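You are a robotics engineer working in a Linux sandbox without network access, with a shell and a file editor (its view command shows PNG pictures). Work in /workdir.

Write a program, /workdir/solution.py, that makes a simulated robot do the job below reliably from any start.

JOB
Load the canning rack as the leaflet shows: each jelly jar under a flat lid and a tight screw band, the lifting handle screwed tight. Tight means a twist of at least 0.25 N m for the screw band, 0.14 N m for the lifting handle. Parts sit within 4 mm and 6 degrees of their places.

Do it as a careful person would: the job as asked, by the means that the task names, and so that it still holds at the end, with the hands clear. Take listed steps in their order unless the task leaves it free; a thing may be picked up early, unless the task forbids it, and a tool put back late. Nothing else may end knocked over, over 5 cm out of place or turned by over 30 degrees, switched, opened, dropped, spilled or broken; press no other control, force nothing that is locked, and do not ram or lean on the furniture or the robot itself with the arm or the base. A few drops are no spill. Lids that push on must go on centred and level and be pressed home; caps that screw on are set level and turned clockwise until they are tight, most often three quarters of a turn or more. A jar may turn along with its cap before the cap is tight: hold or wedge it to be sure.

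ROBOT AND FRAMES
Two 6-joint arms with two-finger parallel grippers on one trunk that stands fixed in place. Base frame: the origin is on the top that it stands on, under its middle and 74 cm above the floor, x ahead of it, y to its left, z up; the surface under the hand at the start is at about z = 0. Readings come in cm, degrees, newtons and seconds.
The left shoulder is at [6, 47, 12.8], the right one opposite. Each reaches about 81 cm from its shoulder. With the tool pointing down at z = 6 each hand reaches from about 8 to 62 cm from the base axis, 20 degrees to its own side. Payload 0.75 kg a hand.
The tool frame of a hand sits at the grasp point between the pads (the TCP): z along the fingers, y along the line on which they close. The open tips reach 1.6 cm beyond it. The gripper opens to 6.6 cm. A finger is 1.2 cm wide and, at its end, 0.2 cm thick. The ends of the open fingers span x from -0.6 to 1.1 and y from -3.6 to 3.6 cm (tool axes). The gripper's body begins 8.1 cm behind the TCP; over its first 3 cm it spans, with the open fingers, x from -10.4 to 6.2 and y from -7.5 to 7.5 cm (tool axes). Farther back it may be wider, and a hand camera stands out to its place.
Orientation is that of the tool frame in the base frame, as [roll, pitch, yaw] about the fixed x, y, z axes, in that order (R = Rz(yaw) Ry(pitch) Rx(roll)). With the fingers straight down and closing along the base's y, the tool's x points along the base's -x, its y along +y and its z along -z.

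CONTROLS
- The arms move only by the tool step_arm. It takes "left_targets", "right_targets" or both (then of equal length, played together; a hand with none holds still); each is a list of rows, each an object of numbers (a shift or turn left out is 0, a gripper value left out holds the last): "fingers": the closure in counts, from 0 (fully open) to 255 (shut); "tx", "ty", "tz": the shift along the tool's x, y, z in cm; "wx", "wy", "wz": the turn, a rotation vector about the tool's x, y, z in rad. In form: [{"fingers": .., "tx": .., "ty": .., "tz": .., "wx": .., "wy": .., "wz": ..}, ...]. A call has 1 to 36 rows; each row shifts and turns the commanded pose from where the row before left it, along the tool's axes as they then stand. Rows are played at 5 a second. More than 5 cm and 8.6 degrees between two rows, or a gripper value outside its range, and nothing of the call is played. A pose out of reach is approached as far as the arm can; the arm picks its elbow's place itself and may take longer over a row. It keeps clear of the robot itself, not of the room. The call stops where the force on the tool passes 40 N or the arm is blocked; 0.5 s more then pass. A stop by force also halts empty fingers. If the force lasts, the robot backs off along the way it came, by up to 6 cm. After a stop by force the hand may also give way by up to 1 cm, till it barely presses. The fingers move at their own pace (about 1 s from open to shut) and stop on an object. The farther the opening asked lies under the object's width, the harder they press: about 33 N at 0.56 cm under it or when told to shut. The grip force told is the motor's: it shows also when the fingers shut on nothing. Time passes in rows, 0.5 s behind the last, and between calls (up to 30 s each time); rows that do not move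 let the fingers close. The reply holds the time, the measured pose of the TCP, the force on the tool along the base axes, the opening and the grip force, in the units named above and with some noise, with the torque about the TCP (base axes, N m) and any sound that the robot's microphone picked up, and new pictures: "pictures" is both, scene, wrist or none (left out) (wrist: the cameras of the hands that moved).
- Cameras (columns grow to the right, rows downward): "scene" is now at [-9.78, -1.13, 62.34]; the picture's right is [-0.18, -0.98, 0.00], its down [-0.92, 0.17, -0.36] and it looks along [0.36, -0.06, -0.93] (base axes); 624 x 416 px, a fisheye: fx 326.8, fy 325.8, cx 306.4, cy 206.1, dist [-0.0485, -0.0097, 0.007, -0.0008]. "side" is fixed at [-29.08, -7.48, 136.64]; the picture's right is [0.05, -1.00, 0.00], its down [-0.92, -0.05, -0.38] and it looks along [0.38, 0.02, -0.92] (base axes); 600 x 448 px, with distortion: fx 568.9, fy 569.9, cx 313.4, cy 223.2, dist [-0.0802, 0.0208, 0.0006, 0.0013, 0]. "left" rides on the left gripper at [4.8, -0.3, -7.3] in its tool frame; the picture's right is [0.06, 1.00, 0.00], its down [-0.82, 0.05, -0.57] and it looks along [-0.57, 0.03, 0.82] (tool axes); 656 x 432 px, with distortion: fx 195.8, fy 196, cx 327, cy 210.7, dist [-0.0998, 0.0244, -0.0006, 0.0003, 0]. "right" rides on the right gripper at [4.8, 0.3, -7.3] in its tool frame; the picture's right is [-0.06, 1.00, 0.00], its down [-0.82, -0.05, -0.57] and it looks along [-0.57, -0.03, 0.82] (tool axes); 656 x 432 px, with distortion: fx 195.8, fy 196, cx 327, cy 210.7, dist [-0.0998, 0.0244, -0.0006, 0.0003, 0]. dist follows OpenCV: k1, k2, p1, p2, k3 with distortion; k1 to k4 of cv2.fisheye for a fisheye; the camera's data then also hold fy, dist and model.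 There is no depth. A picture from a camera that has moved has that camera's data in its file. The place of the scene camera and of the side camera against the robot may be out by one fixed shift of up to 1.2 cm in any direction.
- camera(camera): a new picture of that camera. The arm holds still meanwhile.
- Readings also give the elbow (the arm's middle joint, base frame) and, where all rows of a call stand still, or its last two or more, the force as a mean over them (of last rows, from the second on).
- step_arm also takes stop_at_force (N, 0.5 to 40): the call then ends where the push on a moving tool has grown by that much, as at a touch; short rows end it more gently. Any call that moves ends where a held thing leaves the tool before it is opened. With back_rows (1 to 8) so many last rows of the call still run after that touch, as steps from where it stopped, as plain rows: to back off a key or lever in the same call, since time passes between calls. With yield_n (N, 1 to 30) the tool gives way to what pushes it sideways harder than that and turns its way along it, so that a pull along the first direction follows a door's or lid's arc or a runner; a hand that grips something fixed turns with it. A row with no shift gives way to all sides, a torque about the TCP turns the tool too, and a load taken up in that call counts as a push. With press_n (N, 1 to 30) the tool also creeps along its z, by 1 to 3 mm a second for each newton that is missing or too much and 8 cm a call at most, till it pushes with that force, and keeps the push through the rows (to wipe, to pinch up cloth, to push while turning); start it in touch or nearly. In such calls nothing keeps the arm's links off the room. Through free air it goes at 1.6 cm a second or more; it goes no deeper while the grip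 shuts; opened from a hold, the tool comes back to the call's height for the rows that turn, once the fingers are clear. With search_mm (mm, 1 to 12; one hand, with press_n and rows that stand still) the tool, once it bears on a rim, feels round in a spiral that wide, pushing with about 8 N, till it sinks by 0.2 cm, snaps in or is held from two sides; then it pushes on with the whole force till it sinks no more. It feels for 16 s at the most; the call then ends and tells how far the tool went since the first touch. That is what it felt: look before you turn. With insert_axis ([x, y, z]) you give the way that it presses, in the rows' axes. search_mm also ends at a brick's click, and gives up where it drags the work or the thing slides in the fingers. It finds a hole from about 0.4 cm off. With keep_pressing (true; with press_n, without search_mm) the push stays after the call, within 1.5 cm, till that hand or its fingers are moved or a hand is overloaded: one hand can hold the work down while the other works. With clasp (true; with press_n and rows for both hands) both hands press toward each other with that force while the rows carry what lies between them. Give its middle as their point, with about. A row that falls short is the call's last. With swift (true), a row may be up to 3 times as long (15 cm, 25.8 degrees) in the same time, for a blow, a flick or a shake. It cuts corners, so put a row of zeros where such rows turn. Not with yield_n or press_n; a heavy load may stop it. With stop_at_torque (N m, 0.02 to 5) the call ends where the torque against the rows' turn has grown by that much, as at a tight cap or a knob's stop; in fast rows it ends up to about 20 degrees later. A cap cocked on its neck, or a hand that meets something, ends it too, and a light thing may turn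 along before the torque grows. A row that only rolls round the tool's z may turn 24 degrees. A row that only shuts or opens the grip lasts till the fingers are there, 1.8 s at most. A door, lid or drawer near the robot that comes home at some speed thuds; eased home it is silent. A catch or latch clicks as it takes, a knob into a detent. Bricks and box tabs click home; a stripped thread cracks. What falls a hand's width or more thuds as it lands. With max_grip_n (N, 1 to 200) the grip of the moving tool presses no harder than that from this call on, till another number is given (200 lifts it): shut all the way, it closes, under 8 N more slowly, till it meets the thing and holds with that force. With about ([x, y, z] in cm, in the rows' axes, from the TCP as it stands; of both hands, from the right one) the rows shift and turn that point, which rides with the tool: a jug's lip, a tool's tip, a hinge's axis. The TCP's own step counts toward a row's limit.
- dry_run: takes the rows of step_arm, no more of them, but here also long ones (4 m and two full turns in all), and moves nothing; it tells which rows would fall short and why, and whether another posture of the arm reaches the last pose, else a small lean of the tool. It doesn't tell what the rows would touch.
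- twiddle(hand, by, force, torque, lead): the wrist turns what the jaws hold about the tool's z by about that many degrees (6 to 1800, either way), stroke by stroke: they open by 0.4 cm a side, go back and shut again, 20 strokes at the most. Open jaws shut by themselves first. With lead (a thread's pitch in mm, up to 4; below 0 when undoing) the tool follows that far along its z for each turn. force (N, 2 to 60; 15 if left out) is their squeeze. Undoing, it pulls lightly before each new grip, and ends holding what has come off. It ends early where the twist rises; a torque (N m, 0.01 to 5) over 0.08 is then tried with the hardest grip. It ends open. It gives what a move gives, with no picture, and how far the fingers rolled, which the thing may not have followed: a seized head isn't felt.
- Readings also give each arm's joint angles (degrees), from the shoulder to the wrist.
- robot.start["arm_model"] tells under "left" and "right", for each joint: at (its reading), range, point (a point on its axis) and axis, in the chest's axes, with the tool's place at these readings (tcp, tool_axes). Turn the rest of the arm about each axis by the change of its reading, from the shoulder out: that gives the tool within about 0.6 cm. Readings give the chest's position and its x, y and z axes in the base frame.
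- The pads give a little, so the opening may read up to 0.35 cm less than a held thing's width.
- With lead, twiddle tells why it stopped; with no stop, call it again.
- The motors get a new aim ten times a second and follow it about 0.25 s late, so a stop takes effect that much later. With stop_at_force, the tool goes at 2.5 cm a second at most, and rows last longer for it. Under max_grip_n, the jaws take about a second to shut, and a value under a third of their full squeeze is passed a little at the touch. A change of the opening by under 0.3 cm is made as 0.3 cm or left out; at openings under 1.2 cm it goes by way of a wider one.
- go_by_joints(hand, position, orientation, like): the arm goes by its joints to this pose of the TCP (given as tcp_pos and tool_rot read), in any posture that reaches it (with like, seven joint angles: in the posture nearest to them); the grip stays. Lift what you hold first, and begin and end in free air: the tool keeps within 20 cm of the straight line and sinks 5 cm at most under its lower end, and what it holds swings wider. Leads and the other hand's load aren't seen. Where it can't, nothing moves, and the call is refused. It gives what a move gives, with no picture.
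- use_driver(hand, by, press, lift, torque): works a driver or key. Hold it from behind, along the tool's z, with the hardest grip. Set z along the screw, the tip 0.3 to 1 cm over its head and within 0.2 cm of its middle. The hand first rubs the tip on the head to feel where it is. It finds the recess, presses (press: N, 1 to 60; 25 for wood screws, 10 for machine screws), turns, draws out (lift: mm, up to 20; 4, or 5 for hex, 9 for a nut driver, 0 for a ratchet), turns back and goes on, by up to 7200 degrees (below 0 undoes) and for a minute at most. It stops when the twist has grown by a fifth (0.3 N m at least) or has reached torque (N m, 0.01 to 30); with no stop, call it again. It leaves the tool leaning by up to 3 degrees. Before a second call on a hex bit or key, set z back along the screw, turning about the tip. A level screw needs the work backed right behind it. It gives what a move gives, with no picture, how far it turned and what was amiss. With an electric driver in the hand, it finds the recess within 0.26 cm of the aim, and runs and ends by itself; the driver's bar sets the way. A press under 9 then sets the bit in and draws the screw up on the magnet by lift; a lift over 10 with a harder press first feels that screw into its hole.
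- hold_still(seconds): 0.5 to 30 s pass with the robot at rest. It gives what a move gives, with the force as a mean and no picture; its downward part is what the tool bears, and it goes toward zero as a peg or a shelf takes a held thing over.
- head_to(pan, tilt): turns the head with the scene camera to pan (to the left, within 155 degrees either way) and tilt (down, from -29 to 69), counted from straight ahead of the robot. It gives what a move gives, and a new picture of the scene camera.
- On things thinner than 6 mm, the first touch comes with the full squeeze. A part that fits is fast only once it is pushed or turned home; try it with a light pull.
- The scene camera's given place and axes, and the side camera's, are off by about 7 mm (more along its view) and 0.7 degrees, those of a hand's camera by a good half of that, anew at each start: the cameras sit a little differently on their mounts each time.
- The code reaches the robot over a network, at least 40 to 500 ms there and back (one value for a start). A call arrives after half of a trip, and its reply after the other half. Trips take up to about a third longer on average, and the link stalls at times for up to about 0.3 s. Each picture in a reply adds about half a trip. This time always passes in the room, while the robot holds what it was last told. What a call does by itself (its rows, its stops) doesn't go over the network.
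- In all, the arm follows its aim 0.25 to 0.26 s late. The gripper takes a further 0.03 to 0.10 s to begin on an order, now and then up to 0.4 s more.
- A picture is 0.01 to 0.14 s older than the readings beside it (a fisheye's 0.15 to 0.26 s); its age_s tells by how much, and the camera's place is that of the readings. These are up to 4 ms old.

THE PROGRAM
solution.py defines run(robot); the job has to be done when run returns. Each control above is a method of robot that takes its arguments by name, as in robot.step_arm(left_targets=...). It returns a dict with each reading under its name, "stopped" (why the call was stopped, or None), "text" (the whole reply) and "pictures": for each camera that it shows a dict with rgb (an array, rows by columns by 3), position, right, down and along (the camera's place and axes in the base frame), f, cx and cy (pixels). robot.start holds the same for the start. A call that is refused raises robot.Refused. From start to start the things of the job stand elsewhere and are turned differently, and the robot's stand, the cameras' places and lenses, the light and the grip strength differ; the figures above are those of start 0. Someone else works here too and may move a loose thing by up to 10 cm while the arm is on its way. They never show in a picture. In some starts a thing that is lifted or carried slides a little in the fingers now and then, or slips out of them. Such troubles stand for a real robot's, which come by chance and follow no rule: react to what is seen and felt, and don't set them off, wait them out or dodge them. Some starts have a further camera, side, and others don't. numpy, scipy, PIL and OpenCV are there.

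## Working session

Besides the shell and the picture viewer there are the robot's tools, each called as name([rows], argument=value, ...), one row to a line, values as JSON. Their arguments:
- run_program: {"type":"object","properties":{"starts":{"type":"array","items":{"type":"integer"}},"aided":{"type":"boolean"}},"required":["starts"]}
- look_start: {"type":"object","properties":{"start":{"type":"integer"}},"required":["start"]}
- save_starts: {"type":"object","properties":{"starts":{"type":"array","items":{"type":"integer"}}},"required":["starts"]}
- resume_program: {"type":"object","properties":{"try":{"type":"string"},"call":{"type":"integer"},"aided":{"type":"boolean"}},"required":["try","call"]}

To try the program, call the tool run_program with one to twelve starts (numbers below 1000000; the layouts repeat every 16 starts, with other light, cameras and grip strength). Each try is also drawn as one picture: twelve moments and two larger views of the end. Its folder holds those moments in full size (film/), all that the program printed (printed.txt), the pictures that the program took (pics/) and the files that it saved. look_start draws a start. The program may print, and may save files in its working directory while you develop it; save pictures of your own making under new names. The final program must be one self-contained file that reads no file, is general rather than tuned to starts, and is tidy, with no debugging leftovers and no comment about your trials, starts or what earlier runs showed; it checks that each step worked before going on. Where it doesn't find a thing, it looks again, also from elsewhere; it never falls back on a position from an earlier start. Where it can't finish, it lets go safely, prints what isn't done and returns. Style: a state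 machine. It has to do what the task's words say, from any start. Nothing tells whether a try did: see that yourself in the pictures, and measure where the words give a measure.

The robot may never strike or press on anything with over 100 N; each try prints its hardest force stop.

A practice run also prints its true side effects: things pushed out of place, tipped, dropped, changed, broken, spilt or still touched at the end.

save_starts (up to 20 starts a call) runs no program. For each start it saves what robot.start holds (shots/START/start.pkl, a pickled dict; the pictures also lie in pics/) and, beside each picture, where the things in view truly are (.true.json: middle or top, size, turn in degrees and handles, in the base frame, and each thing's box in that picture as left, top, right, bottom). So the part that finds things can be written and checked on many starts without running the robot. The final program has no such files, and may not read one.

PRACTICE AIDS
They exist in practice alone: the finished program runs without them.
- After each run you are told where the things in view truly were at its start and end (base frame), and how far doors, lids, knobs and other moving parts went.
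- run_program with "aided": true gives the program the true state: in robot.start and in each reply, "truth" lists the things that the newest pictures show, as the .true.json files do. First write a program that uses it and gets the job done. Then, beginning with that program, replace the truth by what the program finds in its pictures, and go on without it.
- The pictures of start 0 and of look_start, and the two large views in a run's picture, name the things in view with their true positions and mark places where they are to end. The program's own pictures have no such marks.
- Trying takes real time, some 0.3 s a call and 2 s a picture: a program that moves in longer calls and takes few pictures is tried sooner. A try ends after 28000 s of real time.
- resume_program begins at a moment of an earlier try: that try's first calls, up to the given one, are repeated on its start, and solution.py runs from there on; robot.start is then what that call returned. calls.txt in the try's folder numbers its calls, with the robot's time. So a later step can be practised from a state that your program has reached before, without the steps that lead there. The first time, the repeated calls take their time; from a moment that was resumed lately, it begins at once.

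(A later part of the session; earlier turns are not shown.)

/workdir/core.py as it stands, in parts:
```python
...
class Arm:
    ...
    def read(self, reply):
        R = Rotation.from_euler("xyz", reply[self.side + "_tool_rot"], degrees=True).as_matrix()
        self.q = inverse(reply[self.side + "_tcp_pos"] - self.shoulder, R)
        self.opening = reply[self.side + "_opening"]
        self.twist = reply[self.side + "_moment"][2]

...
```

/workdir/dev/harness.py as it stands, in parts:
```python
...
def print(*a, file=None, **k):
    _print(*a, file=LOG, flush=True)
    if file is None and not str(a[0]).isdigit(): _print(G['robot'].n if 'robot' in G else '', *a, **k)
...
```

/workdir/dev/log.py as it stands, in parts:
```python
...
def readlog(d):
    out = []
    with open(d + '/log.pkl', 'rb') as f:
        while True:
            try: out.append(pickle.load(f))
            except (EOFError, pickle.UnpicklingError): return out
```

View /workdir/runs/022_start114/film.png

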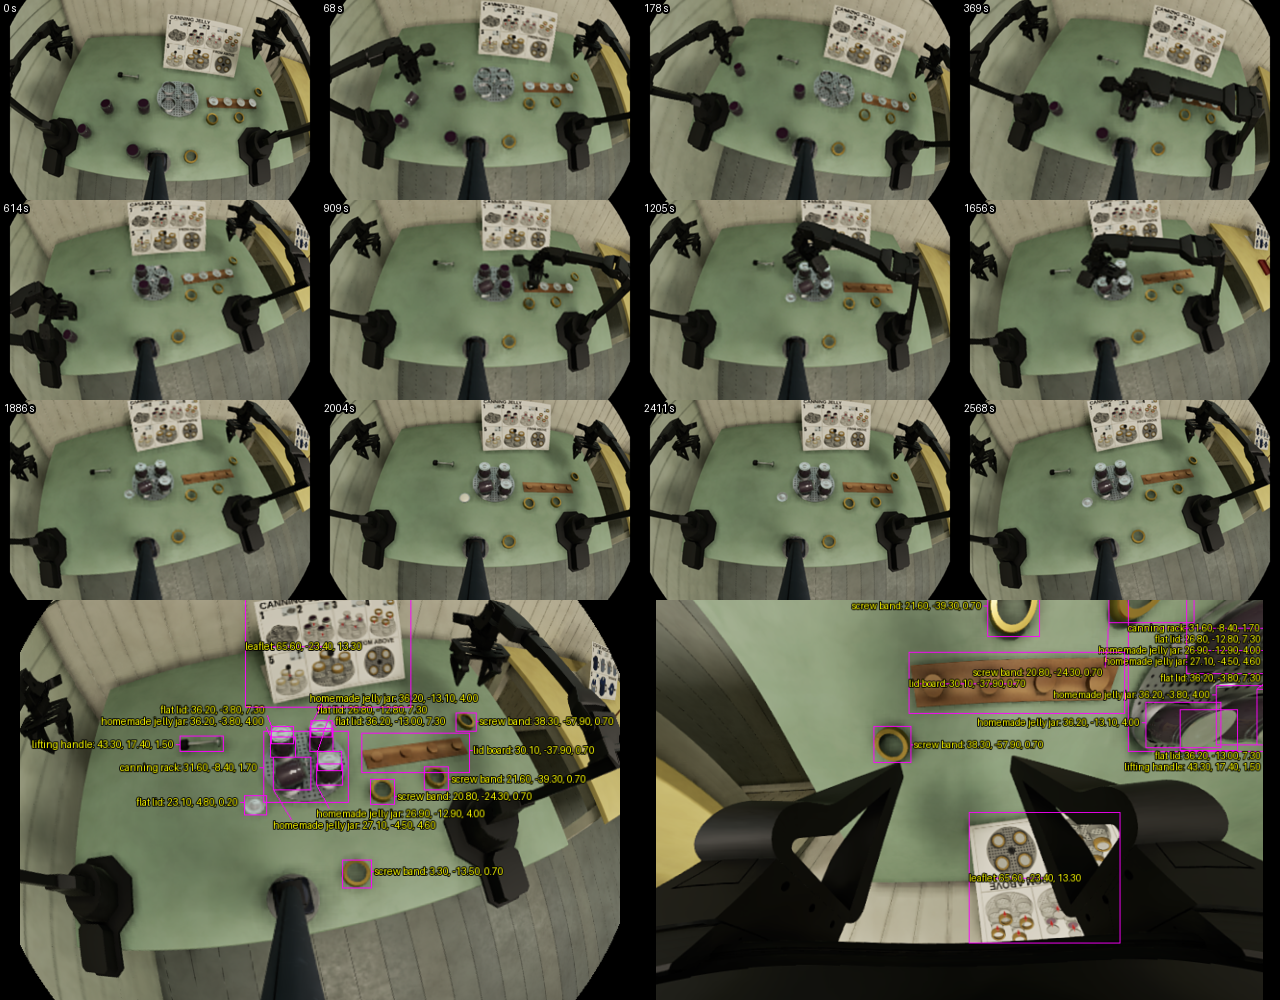

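```bash
cd /workdir; cat > dev/hist.py <<'EOF'
# python3 dev/hist.py RUN name : changes of the true poses
import sys, pickle, numpy as np
exec(open('/workdir/dev/log.py').read())
last=[]
for name,k,o,n in readlog('/workdir/runs/'+sys.argv[1]):
    for t in (o or {}).get('truth') or []:
        if sys.argv[2] not in t['name']: continue
        c=np.array(t['centre'])
        if not any(np.linalg.norm(c-x)<0.35 and abs(t['tilt']-y)<4 for x,y in last):
            print(n,t['name'],c,'tilt',t['tilt'],'yaw',t['yaw']); last.append((c,t['tilt']))
EOF
python3 dev/hist.py 022_start114 jar | head -50; python3 dev/hist.py 022_start114 leaflet; for k in jar lid band handle; do echo $k; grep -h " measure $k" runs/022*/verbose.txt | grep -v BIG | grep -v None | sed 's/.*-> [a-z]* \[[^]]*\] //' | cut -c1-4 | sort | uniq -c | tr '\n' ' '; echo; done; grep -H " measure " runs/022*/verbose.txt | grep "BIG\|None" | cut -c1-190
```

```text
0 homemade jelly jar [24.5  7.2  3.3] tilt 0 yaw -114.0
0 homemade jelly jar [4.  9.4 3.3] tilt 0 yaw -108.0
0 homemade jelly jar [23.4 24.1  3.3] tilt 0 yaw -113.0
0 homemade jelly jar [10.3 32.6  3.3] tilt 0 yaw 177.0
36 homemade jelly jar [23.3 24.4  5. ] tilt 0 yaw -113.0
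37 homemade jelly jar [23.1 24.6  5.3] tilt 12 yaw -114.0
38 homemade jelly jar [21.3 29.9  2.8] tilt 90 yaw -120.0
74 homemade jelly jar [21.1 29.8  4.7] tilt 90 yaw -119.0
75 homemade jelly jar [20.9 30.  16.2] tilt 90 yaw -119.0
76 homemade jelly jar [30.9 39.6 12.1] tilt 1 yaw 29.0
77 homemade jelly jar [30.9 39.8  6.4] tilt 1 yaw 30.0
78 homemade jelly jar [30.7 39.9  4.4] tilt 0 yaw 30.0
79 homemade jelly jar [30.9 39.9  4. ] tilt 1 yaw 30.0
80 homemade jelly jar [30.7 40.   3.7] tilt 0 yaw 30.0
82 homemade jelly jar [30.8 39.9  3.3] tilt 0 yaw 30.0
116 homemade jelly jar [30.8 40.   5. ] tilt 1 yaw 30.0
117 homemade jelly jar [30.5 40.  12.2] tilt 0 yaw 29.0
118 homemade jelly jar [27.   0.5 14. ] tilt 0 yaw 139.0
120 homemade jelly jar [27.  -3.7  7.8] tilt 1 yaw 99.0
122 homemade jelly jar [27.  -3.7  6.8] tilt 1 yaw 99.0
123 homemade jelly jar [26.9 -3.9  6.5] tilt 0 yaw 99.0
129 homemade jelly jar [27.1 -3.8  6.1] tilt 1 yaw 99.0
131 homemade jelly jar [27.  -3.7  4.8] tilt 1 yaw 99.0
132 homemade jelly jar [26.9 -3.8  4.1] tilt 0 yaw 99.0
166 homemade jelly jar [24.5  7.1  5. ] tilt 0 yaw -114.0
167 homemade jelly jar [24.5  7.2 11.9] tilt 1 yaw -114.0
168 homemade jelly jar [15.1  1.   4.9] tilt 1 yaw -130.0
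170 homemade jelly jar [15.3  0.8  4.1] tilt 1 yaw -130.0
172 homemade jelly jar [15.1  1.1  4. ] tilt 1 yaw -130.0
176 homemade jelly jar [15.1  0.9  3.6] tilt 1 yaw -130.0
212 homemade jelly jar [15.   0.7 11.6] tilt 1 yaw -130.0
213 homemade jelly jar [40.3 -5.7 13.4] tilt 1 yaw 126.0
215 homemade jelly jar [36.3 -3.9  7.5] tilt 0 yaw 131.0
217 homemade jelly jar [36.3 -3.8  7.1] tilt 0 yaw 131.0
218 homemade jelly jar [36.2 -3.8  6.6] tilt 0 yaw 131.0
219 homemade jelly jar [36.4 -3.8  6.3] tilt 0 yaw 131.0
220 homemade jelly jar [36.3 -3.9  5.7] tilt 0 yaw 131.0
222 homemade jelly jar [36.3 -3.9  5. ] tilt 1 yaw 131.0
223 homemade jelly jar [36.2 -3.8  4.5] tilt 0 yaw 131.0
224 homemade jelly jar [36.3 -3.9  4.1] tilt 0 yaw 131.0
248 homemade jelly jar [3.9 9.1 3.6] tilt 0 yaw -104.0
249 homemade jelly jar [ 3.9  9.3 10.1] tilt 0 yaw -104.0
250 homemade jelly jar [16.1  7.1  3.3] tilt 1 yaw -101.0
273 homemade jelly jar [10.1  2.7  3.3] tilt 0 yaw -103.0
294 homemade jelly jar [9.9 2.5 4.6] tilt 1 yaw -103.0
295 homemade jelly jar [10.   2.6 11.9] tilt 2 yaw -103.0
296 homemade jelly jar [ 23.2 -15.6  14.3] tilt 1 yaw 60.0
298 homemade jelly jar [ 26.9 -13.1   7.7] tilt 0 yaw 66.0
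300 homemade jelly jar [ 27.  -12.8   6.5] tilt 0 yaw 66.0
303 homemade jelly jar [ 26.9 -12.7   5.9] tilt 0 yaw 66.0
0 leaflet [ 59.1 -22.4  13.3] tilt 0 yaw -95.0
405 leaflet [ 62.7 -23.7  13.3] tilt 0 yaw -88.0
407 leaflet [ 65.3 -23.5  13.3] tilt 0 yaw -84.0
jar
      2 0.95       1 0.96       3 0.97       4 0.98      17 0.99      12 1.00 
lid
      1 0.66       2 0.73       1 0.74       2 0.76       3 0.77       1 0.79       2 0.80       3 0.81       1 0.82       1 0.83       2 0.84       3 0.85       2 0.86       1 0.87       2 0.88       2 0.89       1 0.92       2 0.93       1 0.95 
band
      4 0.99      33 1.00 
handle
      1 0.80       1 0.82       1 0.92       1 0.94 
runs/022_start103/verbose.txt:    64 measure jar [34.17  4.08  0.7 ] -> jar [34.19  4.07  0.7 ] 0.98 err [ 0.69 -0.53  0.  ] tilt 0.0/0.0 BIG
runs/022_start103/verbose.txt:    102 measure jar [24.83 -4.96  0.7 ] -> jar [24.91 -5.04  0.7 ] 0.99 err [ 0.61 -0.44  0.  ] tilt 0.0/0.0 BIG
runs/022_start103/verbose.txt:    140 measure jar [24.95  4.14  0.7 ] -> jar [24.96  4.1   0.7 ] 0.98 err [ 0.76 -0.5   0.  ] tilt 0.0/0.0 BIG
runs/022_start103/verbose.txt:    208 measure jar [33.99 -5.08  0.7 ] -> jar [33.94 -5.03  0.7 ] 1.00 err [ 0.54 -0.53  0.  ] tilt 0.0/0.0 BIG
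runs/022_start103/verbose.txt:    316 measure jar [24.92  4.22  0.7 ] -> jar [24.93  4.18  0.7 ] 0.97 err [ 0.73 -0.42  0.  ] tilt 0.0/0.0 BIG
runs/022_start103/verbose.txt:    328 measure lid [24.96  4.18  7.1 ] -> lid [25.03  4.1   7.1 ] 0.81 err [ 0.83 -0.4   0.02] tilt 0.0/0.0 BIG
runs/022_start103/verbose.txt:    354 measure jar [24.9  -5.03  0.7 ] -> jar [24.93 -5.01  0.7 ] 1.00 err [ 0.63 -0.41  0.  ] tilt 0.0/0.0 BIG
runs/022_start103/verbose.txt:    366 measure lid [24.81 -4.94  7.1 ] -> lid [24.91 -5.01  7.1 ] 0.88 err [ 0.61 -0.41  0.02] tilt 0.0/0.0 BIG
runs/022_start103/verbose.txt:    391 measure jar [33.92 -5.05  0.7 ] -> jar [33.92 -5.07  0.7 ] 0.99 err [ 0.52 -0.57  0.  ] tilt 0.0/0.0 BIG
runs/022_start103/verbose.txt:    408 measure lid [33.97 -5.08  7.1 ] -> lid [34.05 -5.08  7.1 ] 0.86 err [ 0.65 -0.48  0.02] tilt 0.0/0.0 BIG
runs/022_start103/verbose.txt:    470 measure jar [34.13  4.07  0.7 ] -> jar [34.13  4.07  0.7 ] 0.99 err [ 0.63 -0.53  0.  ] tilt 0.0/0.0 BIG
runs/022_start103/verbose.txt:    482 measure lid [34.1   4.09  7.1 ] -> lid [34.17  3.97  7.1 ] 0.87 err [ 0.67 -0.53  0.02] tilt 0.0/0.0 BIG
runs/022_start103/verbose.txt:    497 measure lid [24.97  4.15  7.1 ] -> lid [24.9   4.09  7.1 ] 0.71 err [ 0.7  -0.41  0.02] tilt 0.0/0.0 BIG
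runs/022_start103/verbose.txt:    541 measure band [24.93  4.18  6.55] -> band [24.83  4.11  6.24] 1.00 err [ 0.73 -0.39 -0.01] tilt 0.0/0.0 BIG
runs/022_start103/verbose.txt:    556 measure lid [24.89 -5.02  7.1 ] -> lid [24.89 -5.01  7.1 ] 0.72 err [ 0.59 -0.41  0.02] tilt 0.0/0.0 BIG
runs/022_start103/verbose.txt:    593 measure band [24.81 -4.94  6.55] -> band [24.72 -4.98  6.28] 1.00 err [ 0.62 -0.38  0.03] tilt 0.0/0.0 BIG
runs/022_start103/verbose.txt:    608 measure lid [34.02 -5.08  7.1 ] -> lid [33.9  -4.81  7.1 ] 0.65 err [ 0.5  -0.21  0.02] tilt 0.0/0.0 BIG
runs/022_start103/verbose.txt:    645 measure band [33.96 -5.04  6.55] -> band [33.99 -4.96  6.26] 1.00 err [ 0.59 -0.46  0.01] tilt 0.0/0.0 BIG
runs/022_start103/verbose.txt:    685 measure lid [34.18  4.02  7.1 ] -> lid [34.17  4.01  7.1 ] 0.90 err [ 0.67 -0.49  0.02] tilt 0.0/0.0 BIG
runs/022_start103/verbose.txt:    724 measure band [34.09  4.13  6.55] -> band [34.19  4.07  6.17] 1.00 err [ 0.69 -0.53 -0.08] tilt 0.0/0.0 BIG
runs/022_start103/verbose.txt:    726 measure band [24.95  4.21  6.55] -> band [24.84  4.15  6.26] 1.00 err [ 0.74 -0.45  0.01] tilt 0.0/0.0 BIG
runs/022_start103/verbose.txt:    773 measure band [24.87  4.18  6.55] -> band [24.73  4.19  6.28] 1.00 err [ 0.73 -0.41  0.03] tilt 0.0/0.0 BIG
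runs/022_start103/verbose.txt:    776 measure band [24.75 -4.94  6.55] -> band [24.66 -4.97  6.24] 1.00 err [ 0.56 -0.37 -0.01] tilt 0.0/0.0 BIG
runs/022_start103/verbose.txt:    814 measure band [24.73 -4.9   6.55] -> band [24.79 -4.96  6.26] 1.00 err [ 0.59 -0.36  0.01] tilt 0.0/0.0 BIG
runs/022_start103/verbose.txt:    817 measure band [33.88 -5.05  6.55] -> band [33.9  -4.97  6.24] 1.00 err [ 0.5  -0.47 -0.01] tilt 0.0/0.0 BIG
runs/022_start103/verbose.txt:    856 measure band [33.92 -5.04  6.55] -> band [34.01 -5.05  6.23] 1.00 err [ 0.61 -0.45 -0.02] tilt 0.0/0.0 BIG
runs/022_start103/verbose.txt:    859 measure band [34.06  4.13  6.55] -> band [34.15  4.07  6.21] 1.00 err [ 0.65 -0.53 -0.04] tilt 0.0/0.0 BIG
runs/022_start103/verbose.txt:    895 measure band [34.05  4.14  6.55] -> band [33.99  4.04  6.2 ] 1.00 err [ 0.69 -0.46 -0.05] tilt 0.0/0.0 BIG
runs/022_start103/verbose.txt:    1123 measure handle [29.47 -0.48  2.25] -> handle [29.48 -0.55  2.14] 0.92 err [ 0.68 -0.45  0.09] tilt 0.0/0.0 BIG
runs/022_start104/verbose.txt:    55 measure jar [33.4  14.19  0.7 ] -> jar [33.39 14.09  0.7 ] 0.99 err [-0.01 -0.41  0.  ] tilt 0.0/0.0 BIG
runs/022_start104/verbose.txt:    354 measure jar [33.45 14.04  0.7 ] -> jar [33.46 14.03  0.7 ] 0.99 err [-0.04 -0.47  0.  ] tilt 0.0/0.0 BIG
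runs/022_start104/verbose.txt:    371 measure lid [33.42 14.14  7.1 ] -> lid [33.49 14.07  7.1 ] 0.82 err [-0.01 -0.43  0.02] tilt 0.0/0.0 BIG
runs/022_start106/verbose.txt:    60 measure jar [36.32 16.08  0.7 ] -> jar [36.35 16.04  0.7 ] 0.99 err [-0.25  0.44  0.  ] tilt 0.0/0.0 BIG
runs/022_start106/verbose.txt:    170 measure jar [36.28  6.9   0.7 ] -> jar [36.19  6.99  0.7 ] 1.00 err [-0.21  0.39  0.  ] tilt 0.0/0.0 BIG
runs/022_start106/verbose.txt:    207 measure jar [36.17  6.97  0.7 ] -> jar [36.17  6.98  0.7 ] 1.00 err [-0.23  0.38  0.  ] tilt 0.0/0.0 BIG
runs/022_start106/verbose.txt:    224 measure lid [36.26  6.9   7.1 ] -> lid [36.18  7.03  7.1 ] 0.92 err [-0.22  0.43  0.02] tilt 0.0/0.0 BIG
runs/022_start106/verbose.txt:    379 measure jar [36.32 16.01  0.7 ] -> jar [36.3  16.01  0.7 ] 0.96 err [-0.3   0.41  0.  ] tilt 0.0/0.0 BIG
runs/022_start106/verbose.txt:    394 measure lid [36.27 16.06  7.1 ] -> lid [36.32 16.04  7.1 ] 0.93 err [-0.28  0.44  0.02] tilt 0.0/0.0 BIG
runs/022_start106/verbose.txt:    441 measure lid [36.18  7.01  7.1 ] -> lid [36.2   7.01  7.1 ] 0.90 err [-0.2   0.41  0.02] tilt 0.0/0.0 BIG
runs/022_start106/verbose.txt:    479 measure band [36.26  6.91  6.55] -> band [36.14  7.01  6.28] 1.00 err [-0.16  0.41  0.03] tilt 0.0/0.0 BIG
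runs/022_start106/verbose.txt:    605 measure lid [27.22 15.96  7.1 ] -> lid [27.19 15.95  7.1 ] 0.86 err [-0.21  0.35  0.02] tilt 0.0/0.0 BIG
runs/022_start106/verbose.txt:    622 measure band [27.1  16.06  6.55] -> None
runs/022_start106/verbose.txt:    625 measure band [27.08 16.05  6.55] -> None
runs/022_start106/verbose.txt:    627 measure band [27.08 16.1   6.55] -> None
runs/022_start106/verbose.txt:    671 measure band [27.13 16.06  6.55] -> band [27.17 16.13  6.29] 1.00 err [-0.23  0.33  0.04] tilt 0.0/0.0 BIG
runs/022_start106/verbose.txt:    736 measure lid [36.36 16.04  7.1 ] -> lid [36.36 16.02  7.1 ] 0.85 err [-0.24  0.42  0.02] tilt 0.0/0.0 BIG
runs/022_start106/verbose.txt:    775 measure band [36.29 16.04  6.55] -> band [36.27 16.12  6.3 ] 1.00 err [-0.33  0.42  0.05] tilt 0.0/0.0 BIG
runs/022_start106/verbose.txt:    777 measure band [27.11 16.06  6.55] -> band [27.16 16.13  6.31] 1.00 err [-0.24  0.33  0.06] tilt 0.0/0.0 BIG
runs/022_start106/verbose.txt:    820 measure band [27.14 16.04  6.55] -> band [27.22 16.09  6.27] 1.00 err [-0.28  0.29  0.02] tilt 0.0/0.0 BIG
runs/022_start106/verbose.txt:    871 measure band [36.28  6.87  6.55] -> band [36.16  6.95  6.23] 1.00 err [-0.24  0.45 -0.02] tilt 0.0/0.0 BIG
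runs/022_start106/verbose.txt:    908 measure band [36.25  6.91  6.55] -> band [36.16  7.02  6.25] 1.00 err [-0.24  0.42  0.  ] tilt 0.0/0.0 BIG
runs/022_start106/verbose.txt:    910 measure band [36.3  16.09  6.55] -> band [36.28 16.16  6.25] 1.00 err [-0.22  0.36 -0.  ] tilt 0.0/0.0 BIG
runs/022_start106/verbose.txt:    950 measure band [36.28 16.06  6.55] -> band [36.23 16.03  6.24] 1.00 err [-0.27  0.33 -0.01] tilt 0.0/0.0 BIG
runs/022_start106/verbose.txt:    1035 measure handle [31.67 11.44  2.25] -> None
runs/022_start106/verbose.txt:    1037 measure handle [31.72 11.44  2.25] -> None
runs/022_start106/verbose.txt:    1039 measure handle [31.7  11.44  2.25] -> None
runs/022_start106/verbose.txt:    1059 measure handle [31.75 11.43  2.25] -> handle [31.92 10.39  1.65] 0.64 err [ 1.22 -5.41 -9.2 ] tilt 0.0/2.0 BIG
runs/022_start106/verbose.txt:    1061 measure handle [31.68 11.43  2.25] -> handle [31.76 10.35  1.96] 0.62 err [-3.04  3.15 -8.89] tilt 0.0/2.0 BIG
runs/022_start106/verbose.txt:    1063 measure handle [31.75 11.46  2.25] -> None
runs/022_start106/verbose.txt:    1126 measure handle [31.74 11.43  2.25] -> None
runs/022_start106/verbose.txt:    1129 measure handle [31.73 11.44  2.25] -> None
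runs/022_start106/verbose.txt:    1131 measure handle [31.7  11.43  2.25] -> None
runs/022_start111/verbose.txt:    55 measure jar [32.82  9.68  0.7 ] -> jar [32.76  9.7   0.7 ] 0.99 err [-0.64  0.1   0.  ] tilt 0.0/0.0 BIG
runs/022_start111/verbose.txt:    87 measure jar [23.65  9.64  0.7 ] -> jar [23.69  9.6   0.7 ] 1.00 err [-0.61  0.    0.  ] tilt 0.0/0.0 BIG
runs/022_start111/verbose.txt:    125 measure jar [32.79  0.51  0.7 ] -> jar [32.82  0.42  0.7 ] 0.99 err [-0.68  0.12  0.  ] tilt 0.0/0.0 BIG
runs/022_start111/verbose.txt:    161 measure jar [23.62  0.51  0.7 ] -> jar [23.49  0.51  0.7 ] 0.98 err [-0.61  0.11  0.  ] tilt 0.0/0.0 BIG
runs/022_start111/verbose.txt:    176 measure jar [32.75  0.38  0.7 ] -> jar [32.78  0.36  0.7 ] 0.99 err [-0.72  0.06  0.  ] tilt 0.0/0.0 BIG
runs/022_start111/verbose.txt:    185 measure lid [32.77  0.52  7.1 ] -> lid [32.91  0.39  7.1 ] 0.97 err [-0.69  0.19  0.02] tilt 0.0/0.0 BIG
runs/022_start111/verbose.txt:    200 measure jar [23.41  0.55  0.7 ] -> jar [23.48  0.58  0.7 ] 1.00 err [-0.62  0.18  0.  ] tilt 0.0/0.0 BIG
runs/022_start111/verbose.txt:    214 measure lid [23.59  0.51  7.1 ] -> lid [23.84  0.88  7.1 ] 0.96 err [-0.56  0.08 -0.08] tilt 0.0/3.0 BIG
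runs/022_start111/verbose.txt:    274 measure jar [32.76  9.71  0.7 ] -> jar [32.76  9.7   0.7 ] 1.00 err [-0.64  0.1   0.  ] tilt 0.0/0.0 BIG
runs/022_start111/verbose.txt:    287 measure lid [32.82  9.68  7.1 ] -> lid [32.77  9.74  7.1 ] 0.90 err [-0.63  0.14  0.02] tilt 0.0/0.0 BIG
runs/022_start111/verbose.txt:    335 measure jar [23.5   0.57  0.7 ] -> jar [23.49  0.58  0.7 ] 1.00 err [-0.71  0.08  0.  ] tilt 0.0/0.0 BIG
runs/022_start111/verbose.txt:    348 measure lid [23.58  0.51  7.1 ] -> lid [23.57  0.6   7.1 ] 0.88 err [-0.63  0.1   0.02] tilt 0.0/0.0 BIG
runs/022_start111/verbose.txt:    421 measure jar [23.67  9.61  0.7 ] -> jar [23.7   9.58  0.7 ] 0.99 err [-0.6   0.08  0.  ] tilt 0.0/0.0 BIG
runs/022_start111/verbose.txt:    433 measure lid [23.61  9.63  7.1 ] -> lid [23.59  9.79  7.1 ] 0.89 err [-0.61  0.09  0.02] tilt 0.0/0.0 BIG
runs/022_start111/verbose.txt:    449 measure lid [23.55  0.61  7.1 ] -> lid [23.58  0.64  7.1 ] 0.78 err [-0.62  0.14  0.02] tilt 0.0/0.0 BIG
runs/022_start111/verbose.txt:    489 measure band [23.58  0.53  6.55] -> band [23.56  0.63  6.27] 1.00 err [-0.64  0.13  0.02] tilt 0.0/0.0 BIG
runs/022_start111/verbose.txt:    504 measure lid [32.84  0.36  7.1 ] -> lid [32.87  0.32  7.1 ] 0.82 err [-0.73  0.02  0.02] tilt 0.0/0.0 BIG
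runs/022_start111/verbose.txt:    551 measure band [32.76  0.46  6.55] -> band [32.82  0.47  6.3 ] 1.00 err [-0.68  0.07  0.05] tilt 0.0/0.0 BIG
runs/022_start111/verbose.txt:    596 measure lid [23.61  9.81  7.1 ] -> lid [23.63  9.82  7.1 ] 0.82 err [-0.57  0.02  0.02] tilt 0.0/0.0 BIG
runs/022_start111/verbose.txt:    637 measure band [23.65  9.67  6.55] -> band [23.72  9.62  6.52] 1.00 err [-0.58  0.02  0.07] tilt 0.0/0.0 BIG
runs/022_start111/verbose.txt:    673 measure band [23.66  9.68  6.55] -> band [23.71  9.71  6.3 ] 1.00 err [-0.59  0.01  0.05] tilt 0.0/0.0 BIG
runs/022_start111/verbose.txt:    719 measure lid [32.77  9.7   7.1 ] -> lid [32.77  9.66  7.1 ] 0.91 err [-0.63  0.06  0.02] tilt 0.0/0.0 BIG
runs/022_start111/verbose.txt:    761 measure band [32.81  9.64  6.55] -> band [32.69  9.73  6.27] 1.00 err [-0.71  0.03  0.02] tilt 0.0/0.0 BIG
runs/022_start111/verbose.txt:    763 measure band [23.67  9.66  6.55] -> band [23.73  9.69  6.31] 1.00 err [-0.57 -0.01  0.06] tilt 0.0/0.0 BIG
runs/022_start111/verbose.txt:    808 measure band [23.68  9.67  6.55] -> band [23.7   9.72  6.31] 0.99 err [-0.6   0.02  0.06] tilt 0.0/0.0 BIG
runs/022_start111/verbose.txt:    810 measure band [23.59  0.55  6.55] -> band [23.55  0.65  6.27] 1.00 err [-0.65  0.05  0.02] tilt 0.0/0.0 BIG
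runs/022_start111/verbose.txt:    847 measure band [23.6   0.58  6.55] -> band [23.62  0.69  6.25] 1.00 err [-0.58  0.09 -0.  ] tilt 0.0/0.0 BIG
runs/022_start111/verbose.txt:    849 measure band [32.8   0.46  6.55] -> band [32.85  0.47  6.27] 1.00 err [-0.65  0.07  0.02] tilt 0.0/0.0 BIG
runs/022_start111/verbose.txt:    889 measure band [32.81  0.43  6.55] -> band [32.88  0.5   6.29] 1.00 err [-0.62  0.1   0.04] tilt 0.0/0.0 BIG
runs/022_start111/verbose.txt:    891 measure band [32.91  9.63  6.55] -> band [32.79  9.71  6.25] 1.00 err [-0.61  0.01  0.  ] tilt 0.0/0.0 BIG
runs/022_start111/verbose.txt:    933 measure band [32.9   9.62  6.55] -> band [32.77  9.6   6.24] 1.00 err [-0.63  0.   -0.01] tilt 0.0/0.0 BIG
runs/022_start111/verbose.txt:    1200 measure handle [28.25  4.99  2.25] -> handle [28.24  5.04  2.14] 0.91 err [-0.66  0.04  0.09] tilt 0.0/0.0 BIG
runs/022_start113/verbose.txt:    56 measure jar [39.26 15.85  0.7 ] -> jar [39.21 15.86  0.7 ] 0.99 err [-0.19  0.36  0.  ] tilt 0.0/0.0 BIG
runs/022_start113/verbose.txt:    257 measure jar [39.85  6.77  0.7 ] -> jar [39.87  6.7   0.7 ] 1.00 err [-0.13  0.4   0.  ] tilt 0.0/0.0 BIG
runs/022_start113/verbose.txt:    269 measure lid [39.87  6.69  7.1 ] -> lid [39.98  6.71  7.1 ] 0.86 err [-0.02  0.41  0.02] tilt 0.0/0.0 BIG
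runs/022_start113/verbose.txt:    964 measure band [39.79  6.7   6.55] -> band [39.83  6.7   6.16] 1.00 err [-0.07  0.4  -0.09] tilt 0.0/0.0 BIG
runs/022_start113/verbose.txt:    1001 measure band [39.23 15.87  6.55] -> band [39.33 15.9   6.19] 1.00 err [-0.17  0.4  -0.06] tilt 0.0/0.0 BIG
runs/022_start114/verbose.txt:    498 measure jar [26.82 -3.85  0.7 ] -> jar [26.58 -3.66  0.7 ] 0.70 err [-0.72  0.84 -0.6 ] tilt 0.0/61.0 BIG
runs/022_start114/verbose.txt:    513 measure lid [26.92 -3.84  7.1 ] -> lid [26.9  -4.02  7.1 ] 0.77 err [ 4.5  -8.12  7.12] tilt 0.0/0.0 BIG
runs/022_start114/verbose.txt:    587 measure jar [26.6  -3.64  0.7 ] -> jar [26.58 -3.64  0.7 ] 0.69 err [-0.72  0.86 -0.6 ] tilt 0.0/61.0 BIG
runs/022_start114/verbose.txt:    600 measure lid [26.94 -3.84  7.1 ] -> lid [26.98 -3.58  7.1 ] 0.75 err [-9.22  0.22  0.02] tilt 0.0/0.0 BIG
runs/022_start114/verbose.txt:    651 measure jar [26.6  -3.64  0.7 ] -> jar [26.53 -3.65  0.7 ] 0.73 err [-0.77  0.85 -0.6 ] tilt 0.0/61.0 BIG
runs/022_start114/verbose.txt:    664 measure lid [26.93 -3.81  7.1 ] -> lid [27.1  -3.91  7.1 ] 0.88 err [0.3  8.89 0.02] tilt 0.0/0.0 BIG
runs/022_start114/verbose.txt:    692 measure jar [26.5  -3.65  0.7 ] -> jar [26.88 -3.49  0.7 ] 0.66 err [-0.42  1.01 -0.6 ] tilt 0.0/61.0 BIG
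runs/022_start114/verbose.txt:    704 measure lid [26.91 -3.79  7.1 ] -> lid [26.89 -3.98  7.1 ] 0.79 err [0.09 8.82 0.02] tilt 0.0/0.0 BIG
runs/022_start114/verbose.txt:    737 measure jar [26.88 -3.49  0.7 ] -> jar [26.67 -3.58  0.7 ] 0.71 err [-0.63  0.92 -0.6 ] tilt 0.0/61.0 BIG
runs/022_start114/verbose.txt:    756 measure lid [26.91 -3.8   7.1 ] -> lid [26.92 -3.98  7.1 ] 0.79 err [0.12 8.82 0.02] tilt 0.0/0.0 BIG
runs/022_start114/verbose.txt:    851 measure jar [26.67 -3.58  0.7 ] -> jar [26.57 -3.61  0.7 ] 0.73 err [-0.73  0.89 -0.6 ] tilt 0.0/61.0 BIG
runs/022_start114/verbose.txt:    861 measure lid [26.89 -3.81  7.1 ] -> lid [27.07 -3.94  7.1 ] 0.84 err [0.27 8.86 0.02] tilt 0.0/0.0 BIG
runs/022_start114/verbose.txt:    902 measure jar [26.58 -3.61  0.7 ] -> jar [26.62 -3.64  0.7 ] 0.73 err [-0.68  0.96 -0.6 ] tilt 0.0/61.0 BIG
runs/022_start114/verbose.txt:    913 measure lid [26.93 -3.81  7.1 ] -> lid [27.1  -3.96  7.1 ] 0.84 err [0.3  8.84 0.02] tilt 0.0/0.0 BIG
runs/022_start114/verbose.txt:    953 measure jar [26.69 -3.68  0.7 ] -> jar [26.78 -3.53  0.7 ] 0.69 err [-0.52  1.07 -0.6 ] tilt 0.0/61.0 BIG
runs/022_start114/verbose.txt:    975 measure lid [26.93 -3.84  7.1 ] -> lid [27.02 -3.93  7.1 ] 0.82 err [0.22 8.87 0.02] tilt 0.0/0.0 BIG
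runs/022_start114/verbose.txt:    1051 measure jar [26.7  -3.54  0.7 ] -> None
runs/022_start114/verbose.txt:    1053 measure jar [26.71 -3.54  0.7 ] -> None
runs/022_start114/verbose.txt:    1055 measure jar [26.73 -3.56  0.7 ] -> jar [26.99 -3.4   0.7 ] 0.60 err [-0.21  1.1  -0.6 ] tilt 0.0/74.0 BIG
runs/022_start114/verbose.txt:    1068 measure lid [26.9  -3.83  7.1 ] -> lid [27.04 -3.89  7.1 ] 0.82 err [0.24 8.91 0.02] tilt 0.0/0.0 BIG
runs/022_start114/verbose.txt:    1155 measure jar [27.03 -3.39  0.7 ] -> jar [26.7  -3.52  0.7 ] 0.60 err [-0.5   0.98 -0.6 ] tilt 0.0/72.0 BIG
runs/022_start114/verbose.txt:    1166 measure lid [26.93 -3.86  7.1 ] -> lid [27.03 -3.88  7.1 ] 0.81 err [0.23 8.92 0.02] tilt 0.0/0.0 BIG
runs/022_start114/verbose.txt:    1255 measure jar [26.68 -3.52  0.7 ] -> jar [27.03 -3.27  0.7 ] 0.63 err [-0.17  1.23 -0.6 ] tilt 0.0/73.0 BIG
runs/022_start114/verbose.txt:    1275 measure lid [26.91 -3.86  7.1 ] -> lid [26.94 -3.9   7.1 ] 0.80 err [0.14 8.9  0.02] tilt 0.0/0.0 BIG
runs/022_start115/verbose.txt:    1027 measure handle [30.68  2.    2.25] -> handle [30.76  1.99  2.71] 0.81 err [0.16 0.09 0.66] tilt 0.0/0.0 BIG
```

```bash
cd /workdir; grep -v "settle\|rack True\|survey \|screw q6\|two hands" runs/022_start106/verbose.txt | awk '($1>=590 && $1<=680) || ($1>=965 && $1<=1150) || /does not/' | cut -c1-230
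```

```text
591 t=1127 fetch left band 1
    593 spot [17. -5.  0.] -> band [16.99 -5.04  0.  ] 1.00 err [-0.11  0.26  0.05] tilt 0.0/0.0
    595 spot [16.99 -5.04  0.  ] -> band [17.02 -5.    0.  ] 1.00 err [-0.08  0.3   0.05] tilt 0.0/0.0
    599 creep left -0.06 [17.04 -5.1   2.  ] miss [ 0.12 -0.01 -0.06] F [ 0.8 -3.1  5.3] calls 3
    601 grip left 5.57 26.7 moved [ 0.06 -0.01  0.04] M [-0.17  0.07 -0.01]
602 t=1147 put_in_rack left band 1
    605 held shift [0. 0. 0.] axis [ 0.  0. -1.] err [-0.33  0.22 -0.01] tilt 0.9/1.0
    605 measure lid [27.22 15.96  7.1 ] -> lid [27.19 15.95  7.1 ] 0.86 err [-0.21  0.35  0.02] tilt 0.0/0.0 BIG
    607 held shift [0. 0. 0.] axis [ 0.  0. -1.] err [-0.28  0.3  -0.05] tilt 0.8/1.0 BIG
    615 creep left 0.63 [27.28 16.07  8.7 ] miss [ 0.06 -0.05  0.63] F [ 0.9 -2.7 11.8] calls 4
put_in_rack: the band does not come down
615 t=1172 recover left band 1
620 t=1183 inspect left band 1
    622 measure band [27.1  16.06  6.55] -> None
    625 measure band [27.08 16.05  6.55] -> None
    627 measure band [27.08 16.1   6.55] -> None
627 t=1208 put_in_rack left None 1
    630 held shift [0. 0. 0.] axis [ 0.  0. -1.] err [-0.3   0.24 -0.13] tilt 0.1/2.0
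    630 measure lid [27.16 15.95  7.1 ] -> lid [27.12 16.1   7.1 ] 0.86 err [-0.18  0.3   0.02] tilt 0.0/0.0
    632 held shift [0. 0. 0.] axis [ 0.  0. -1.] err [-0.28  0.31 -0.11] tilt 0.3/2.0 BIG
    641 creep left 0.04 [27.13 16.18  8.7 ] miss [0.14 0.02 0.04] F [-0.3 -0.3  8.4] calls 4
641 t=1235 screw_band left None 1
    651 grip left 5.57 26.9 moved [ 0.01 -0.02  0.03] M [ 0.19  0.05 -0.03]
    661 grip left 5.57 26.6 moved [-0.02 -0.02  0.03] M [-0.12 -0.08  0.  ]
667 t=1283 inspect left None 1
    671 measure band [27.13 16.06  6.55] -> band [27.17 16.13  6.29] 1.00 err [-0.23  0.33  0.04] tilt 0.0/0.0 BIG
671 t=1296 examine left band 0
    967 shifted [19.39 10.23  1.5 ] -> handle [19.36 10.25  1.5 ] 0.81 err [-0.18  0.22  0.  ] tilt 90.0/90.0
    973 creep left 0.03 [15.29 10.01  2.12] miss [-0.02  0.07  0.02] F [-1.   4.1  3.9] calls 6
    975 grip left 0.9 27.1 moved [ 0.05 -0.02 -0.01] M [ 0.32 -0.24  0.11]
976 t=1983 lay_down left handle 4
    976 laying [3.34 0.   2.22] [-0.91 -0.   -0.41] (0, array([-0.91,  0.  , -0.41]), np.float64(3.9605271808749545)) (array([33., 39.,  0.]), np.float64(103.45663045323829))
    981 held shift [0.01 0.   0.13] axis [-0.91 -0.   -0.42] err [-0.49  0.26 -0.38] tilt 0.4/1.0 BIG
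    991 creep left 0.15 [33.17 38.3   3.54] miss [-0.05  0.02  0.15] F [-13.9   7.4  16.1] calls 9
997 t=2034 fetch left handle 4
    999 spot [33. 39.  0.] -> handle [32.97 39.08  0.  ] 0.89 err [-0.53  0.38 -0.05] tilt 0.0/0.0 BIG
    1001 spot [32.97 39.08  0.  ] -> handle [32.96 39.1   0.  ] 0.92 err [-0.54  0.4  -0.05] tilt 0.0/0.0 BIG
    1007 creep left 0.10 [33.06 39.07 10.6 ] miss [ 0.06 -0.14  0.1 ] F [ 1.3 -0.8  6.2] calls 5
    1009 grip left 2.91 27.3 moved [-0.05 -0.04  0.02] M [-0.17 -0.34  0.04]
1010 t=2053 put_in_rack left handle 4
    1013 held shift [-0.05  0.    0.22] axis [-0. -0. -1.] err [-0.17  0.42 -0.31] tilt 0.9/1.0 BIG
    1015 held shift [-0.08  0.    0.11] axis [ 0. -0. -1.] err [-0.22  0.44 -0.33] tilt 0.3/1.0 BIG
    1028 creep left 0.62 [31.72 11.43 13.45] miss [-0.03 -0.14  0.62] F [-8.7 10.3 -0.4] calls 5
put_in_rack: the handle does not come down
1028 t=2085 recover left handle 4
1033 t=2098 inspect left handle 4
    1035 measure handle [31.67 11.44  2.25] -> None
    1037 measure handle [31.72 11.44  2.25] -> None
    1039 measure handle [31.7  11.44  2.25] -> None
1039 t=2115 put_in_rack left None 4
    1041 held shift [-0.15  0.   -0.04] axis [ 0.02 -0.   -1.  ] err [-0.16  0.38 -0.27] tilt 1.4/2.0 BIG
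    1043 held shift [-0.03  0.   -0.02] axis [ 0.02 -0.   -1.  ] err [-0.15  0.38 -0.25] tilt 0.5/1.0 BIG
    1052 creep left 0.65 [31.69 11.46 13.39] miss [ 0.03 -0.17  0.65] F [  6.3 -10.4  19.5] calls 5
put_in_rack: the handle does not come down
1052 t=2135 recover left None 4
1057 t=2146 inspect left None 4
    1059 measure handle [31.75 11.43  2.25] -> handle [31.92 10.39  1.65] 0.64 err [ 1.22 -5.41 -9.2 ] tilt 0.0/2.0 BIG
    1061 measure handle [31.68 11.43  2.25] -> handle [31.76 10.35  1.96] 0.62 err [-3.04  3.15 -8.89] tilt 0.0/2.0 BIG
    1063 measure handle [31.75 11.46  2.25] -> None
1063 t=2168 relay left None 4
    1065 held shift [-0.08  0.    0.48] axis [ 0.03 -0.   -1.  ] err [-0.26  0.26 -0.39] tilt 0.6/0.0
    1077 creep left -0.04 [29.   38.   11.37] miss [-0.04 -0.02 -0.04] F [-0.1 -0.9  5.2] calls 3
1080 t=2198 examine left handle 4
    1092 anyhow handle [29.   38.    5.65] 6 ['handle [28.86 38.04 -0.09] 0.91 err [-0.43  0.33 -0.14] tilt 0.1/0.0 BIG axis [ 0. -0.  1.]']
1092 t=2226 fetch left handle 4
    1094 spot [28.87 38.03  0.  ] -> handle [28.87 38.02  0.  ] 0.90 err [-0.43  0.32 -0.05] tilt 0.0/0.0 BIG
    1096 spot [28.87 38.02  0.  ] -> handle [28.86 38.04  0.  ] 0.93 err [-0.44  0.34 -0.05] tilt 0.0/0.0 BIG
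    1102 creep left 0.07 [28.95 38.01 10.6 ] miss [-0.06 -0.08  0.07] F [-0.6  0.   7.1] calls 5
    1104 grip left 2.88 26.5 moved [-0.02 -0.08  0.02] M [ 0.05  0.02 -0.02]
1105 t=2255 put_in_rack left handle 4
    1108 held shift [-0.06  0.    0.2 ] axis [-0. -0. -1.] err [-0.29  0.35 -0.23] tilt 0.6/0.0 BIG
    1110 held shift [-0.09  0.    0.02] axis [ 0.01 -0.   -1.  ] err [-0.09  0.28 -0.31] tilt 0.8/1.0
    1119 creep left 0.63 [31.67 11.45 13.31] miss [0.03 0.01 0.63] F [-2.   2.4 13.8] calls 5
put_in_rack: the handle does not come down
1119 t=2287 recover left handle 4
1124 t=2296 inspect left handle 4
    1126 measure handle [31.74 11.43  2.25] -> None
    1129 measure handle [31.73 11.44  2.25] -> None
    1131 measure handle [31.7  11.43  2.25] -> None
1131 t=2319 put_in_rack left None 4
    1133 held shift [ 0.36  0.   -0.11] axis [-0.03 -0.   -1.  ] err [-0.14  0.33 -0.25] tilt 1.6/1.0
    1135 held shift [-0.04  0.    0.01] axis [-0.02 -0.   -1.  ] err [-0.18  0.23 -0.22] tilt 0.2/1.0
    1141 creep left 0.11 [31.66 11.48 13.2 ] miss [-0.03 -0.02  0.11] F [ 1.9 -2.9  5.7] calls 4
1141 t=2342 screw_handle left None 4
```

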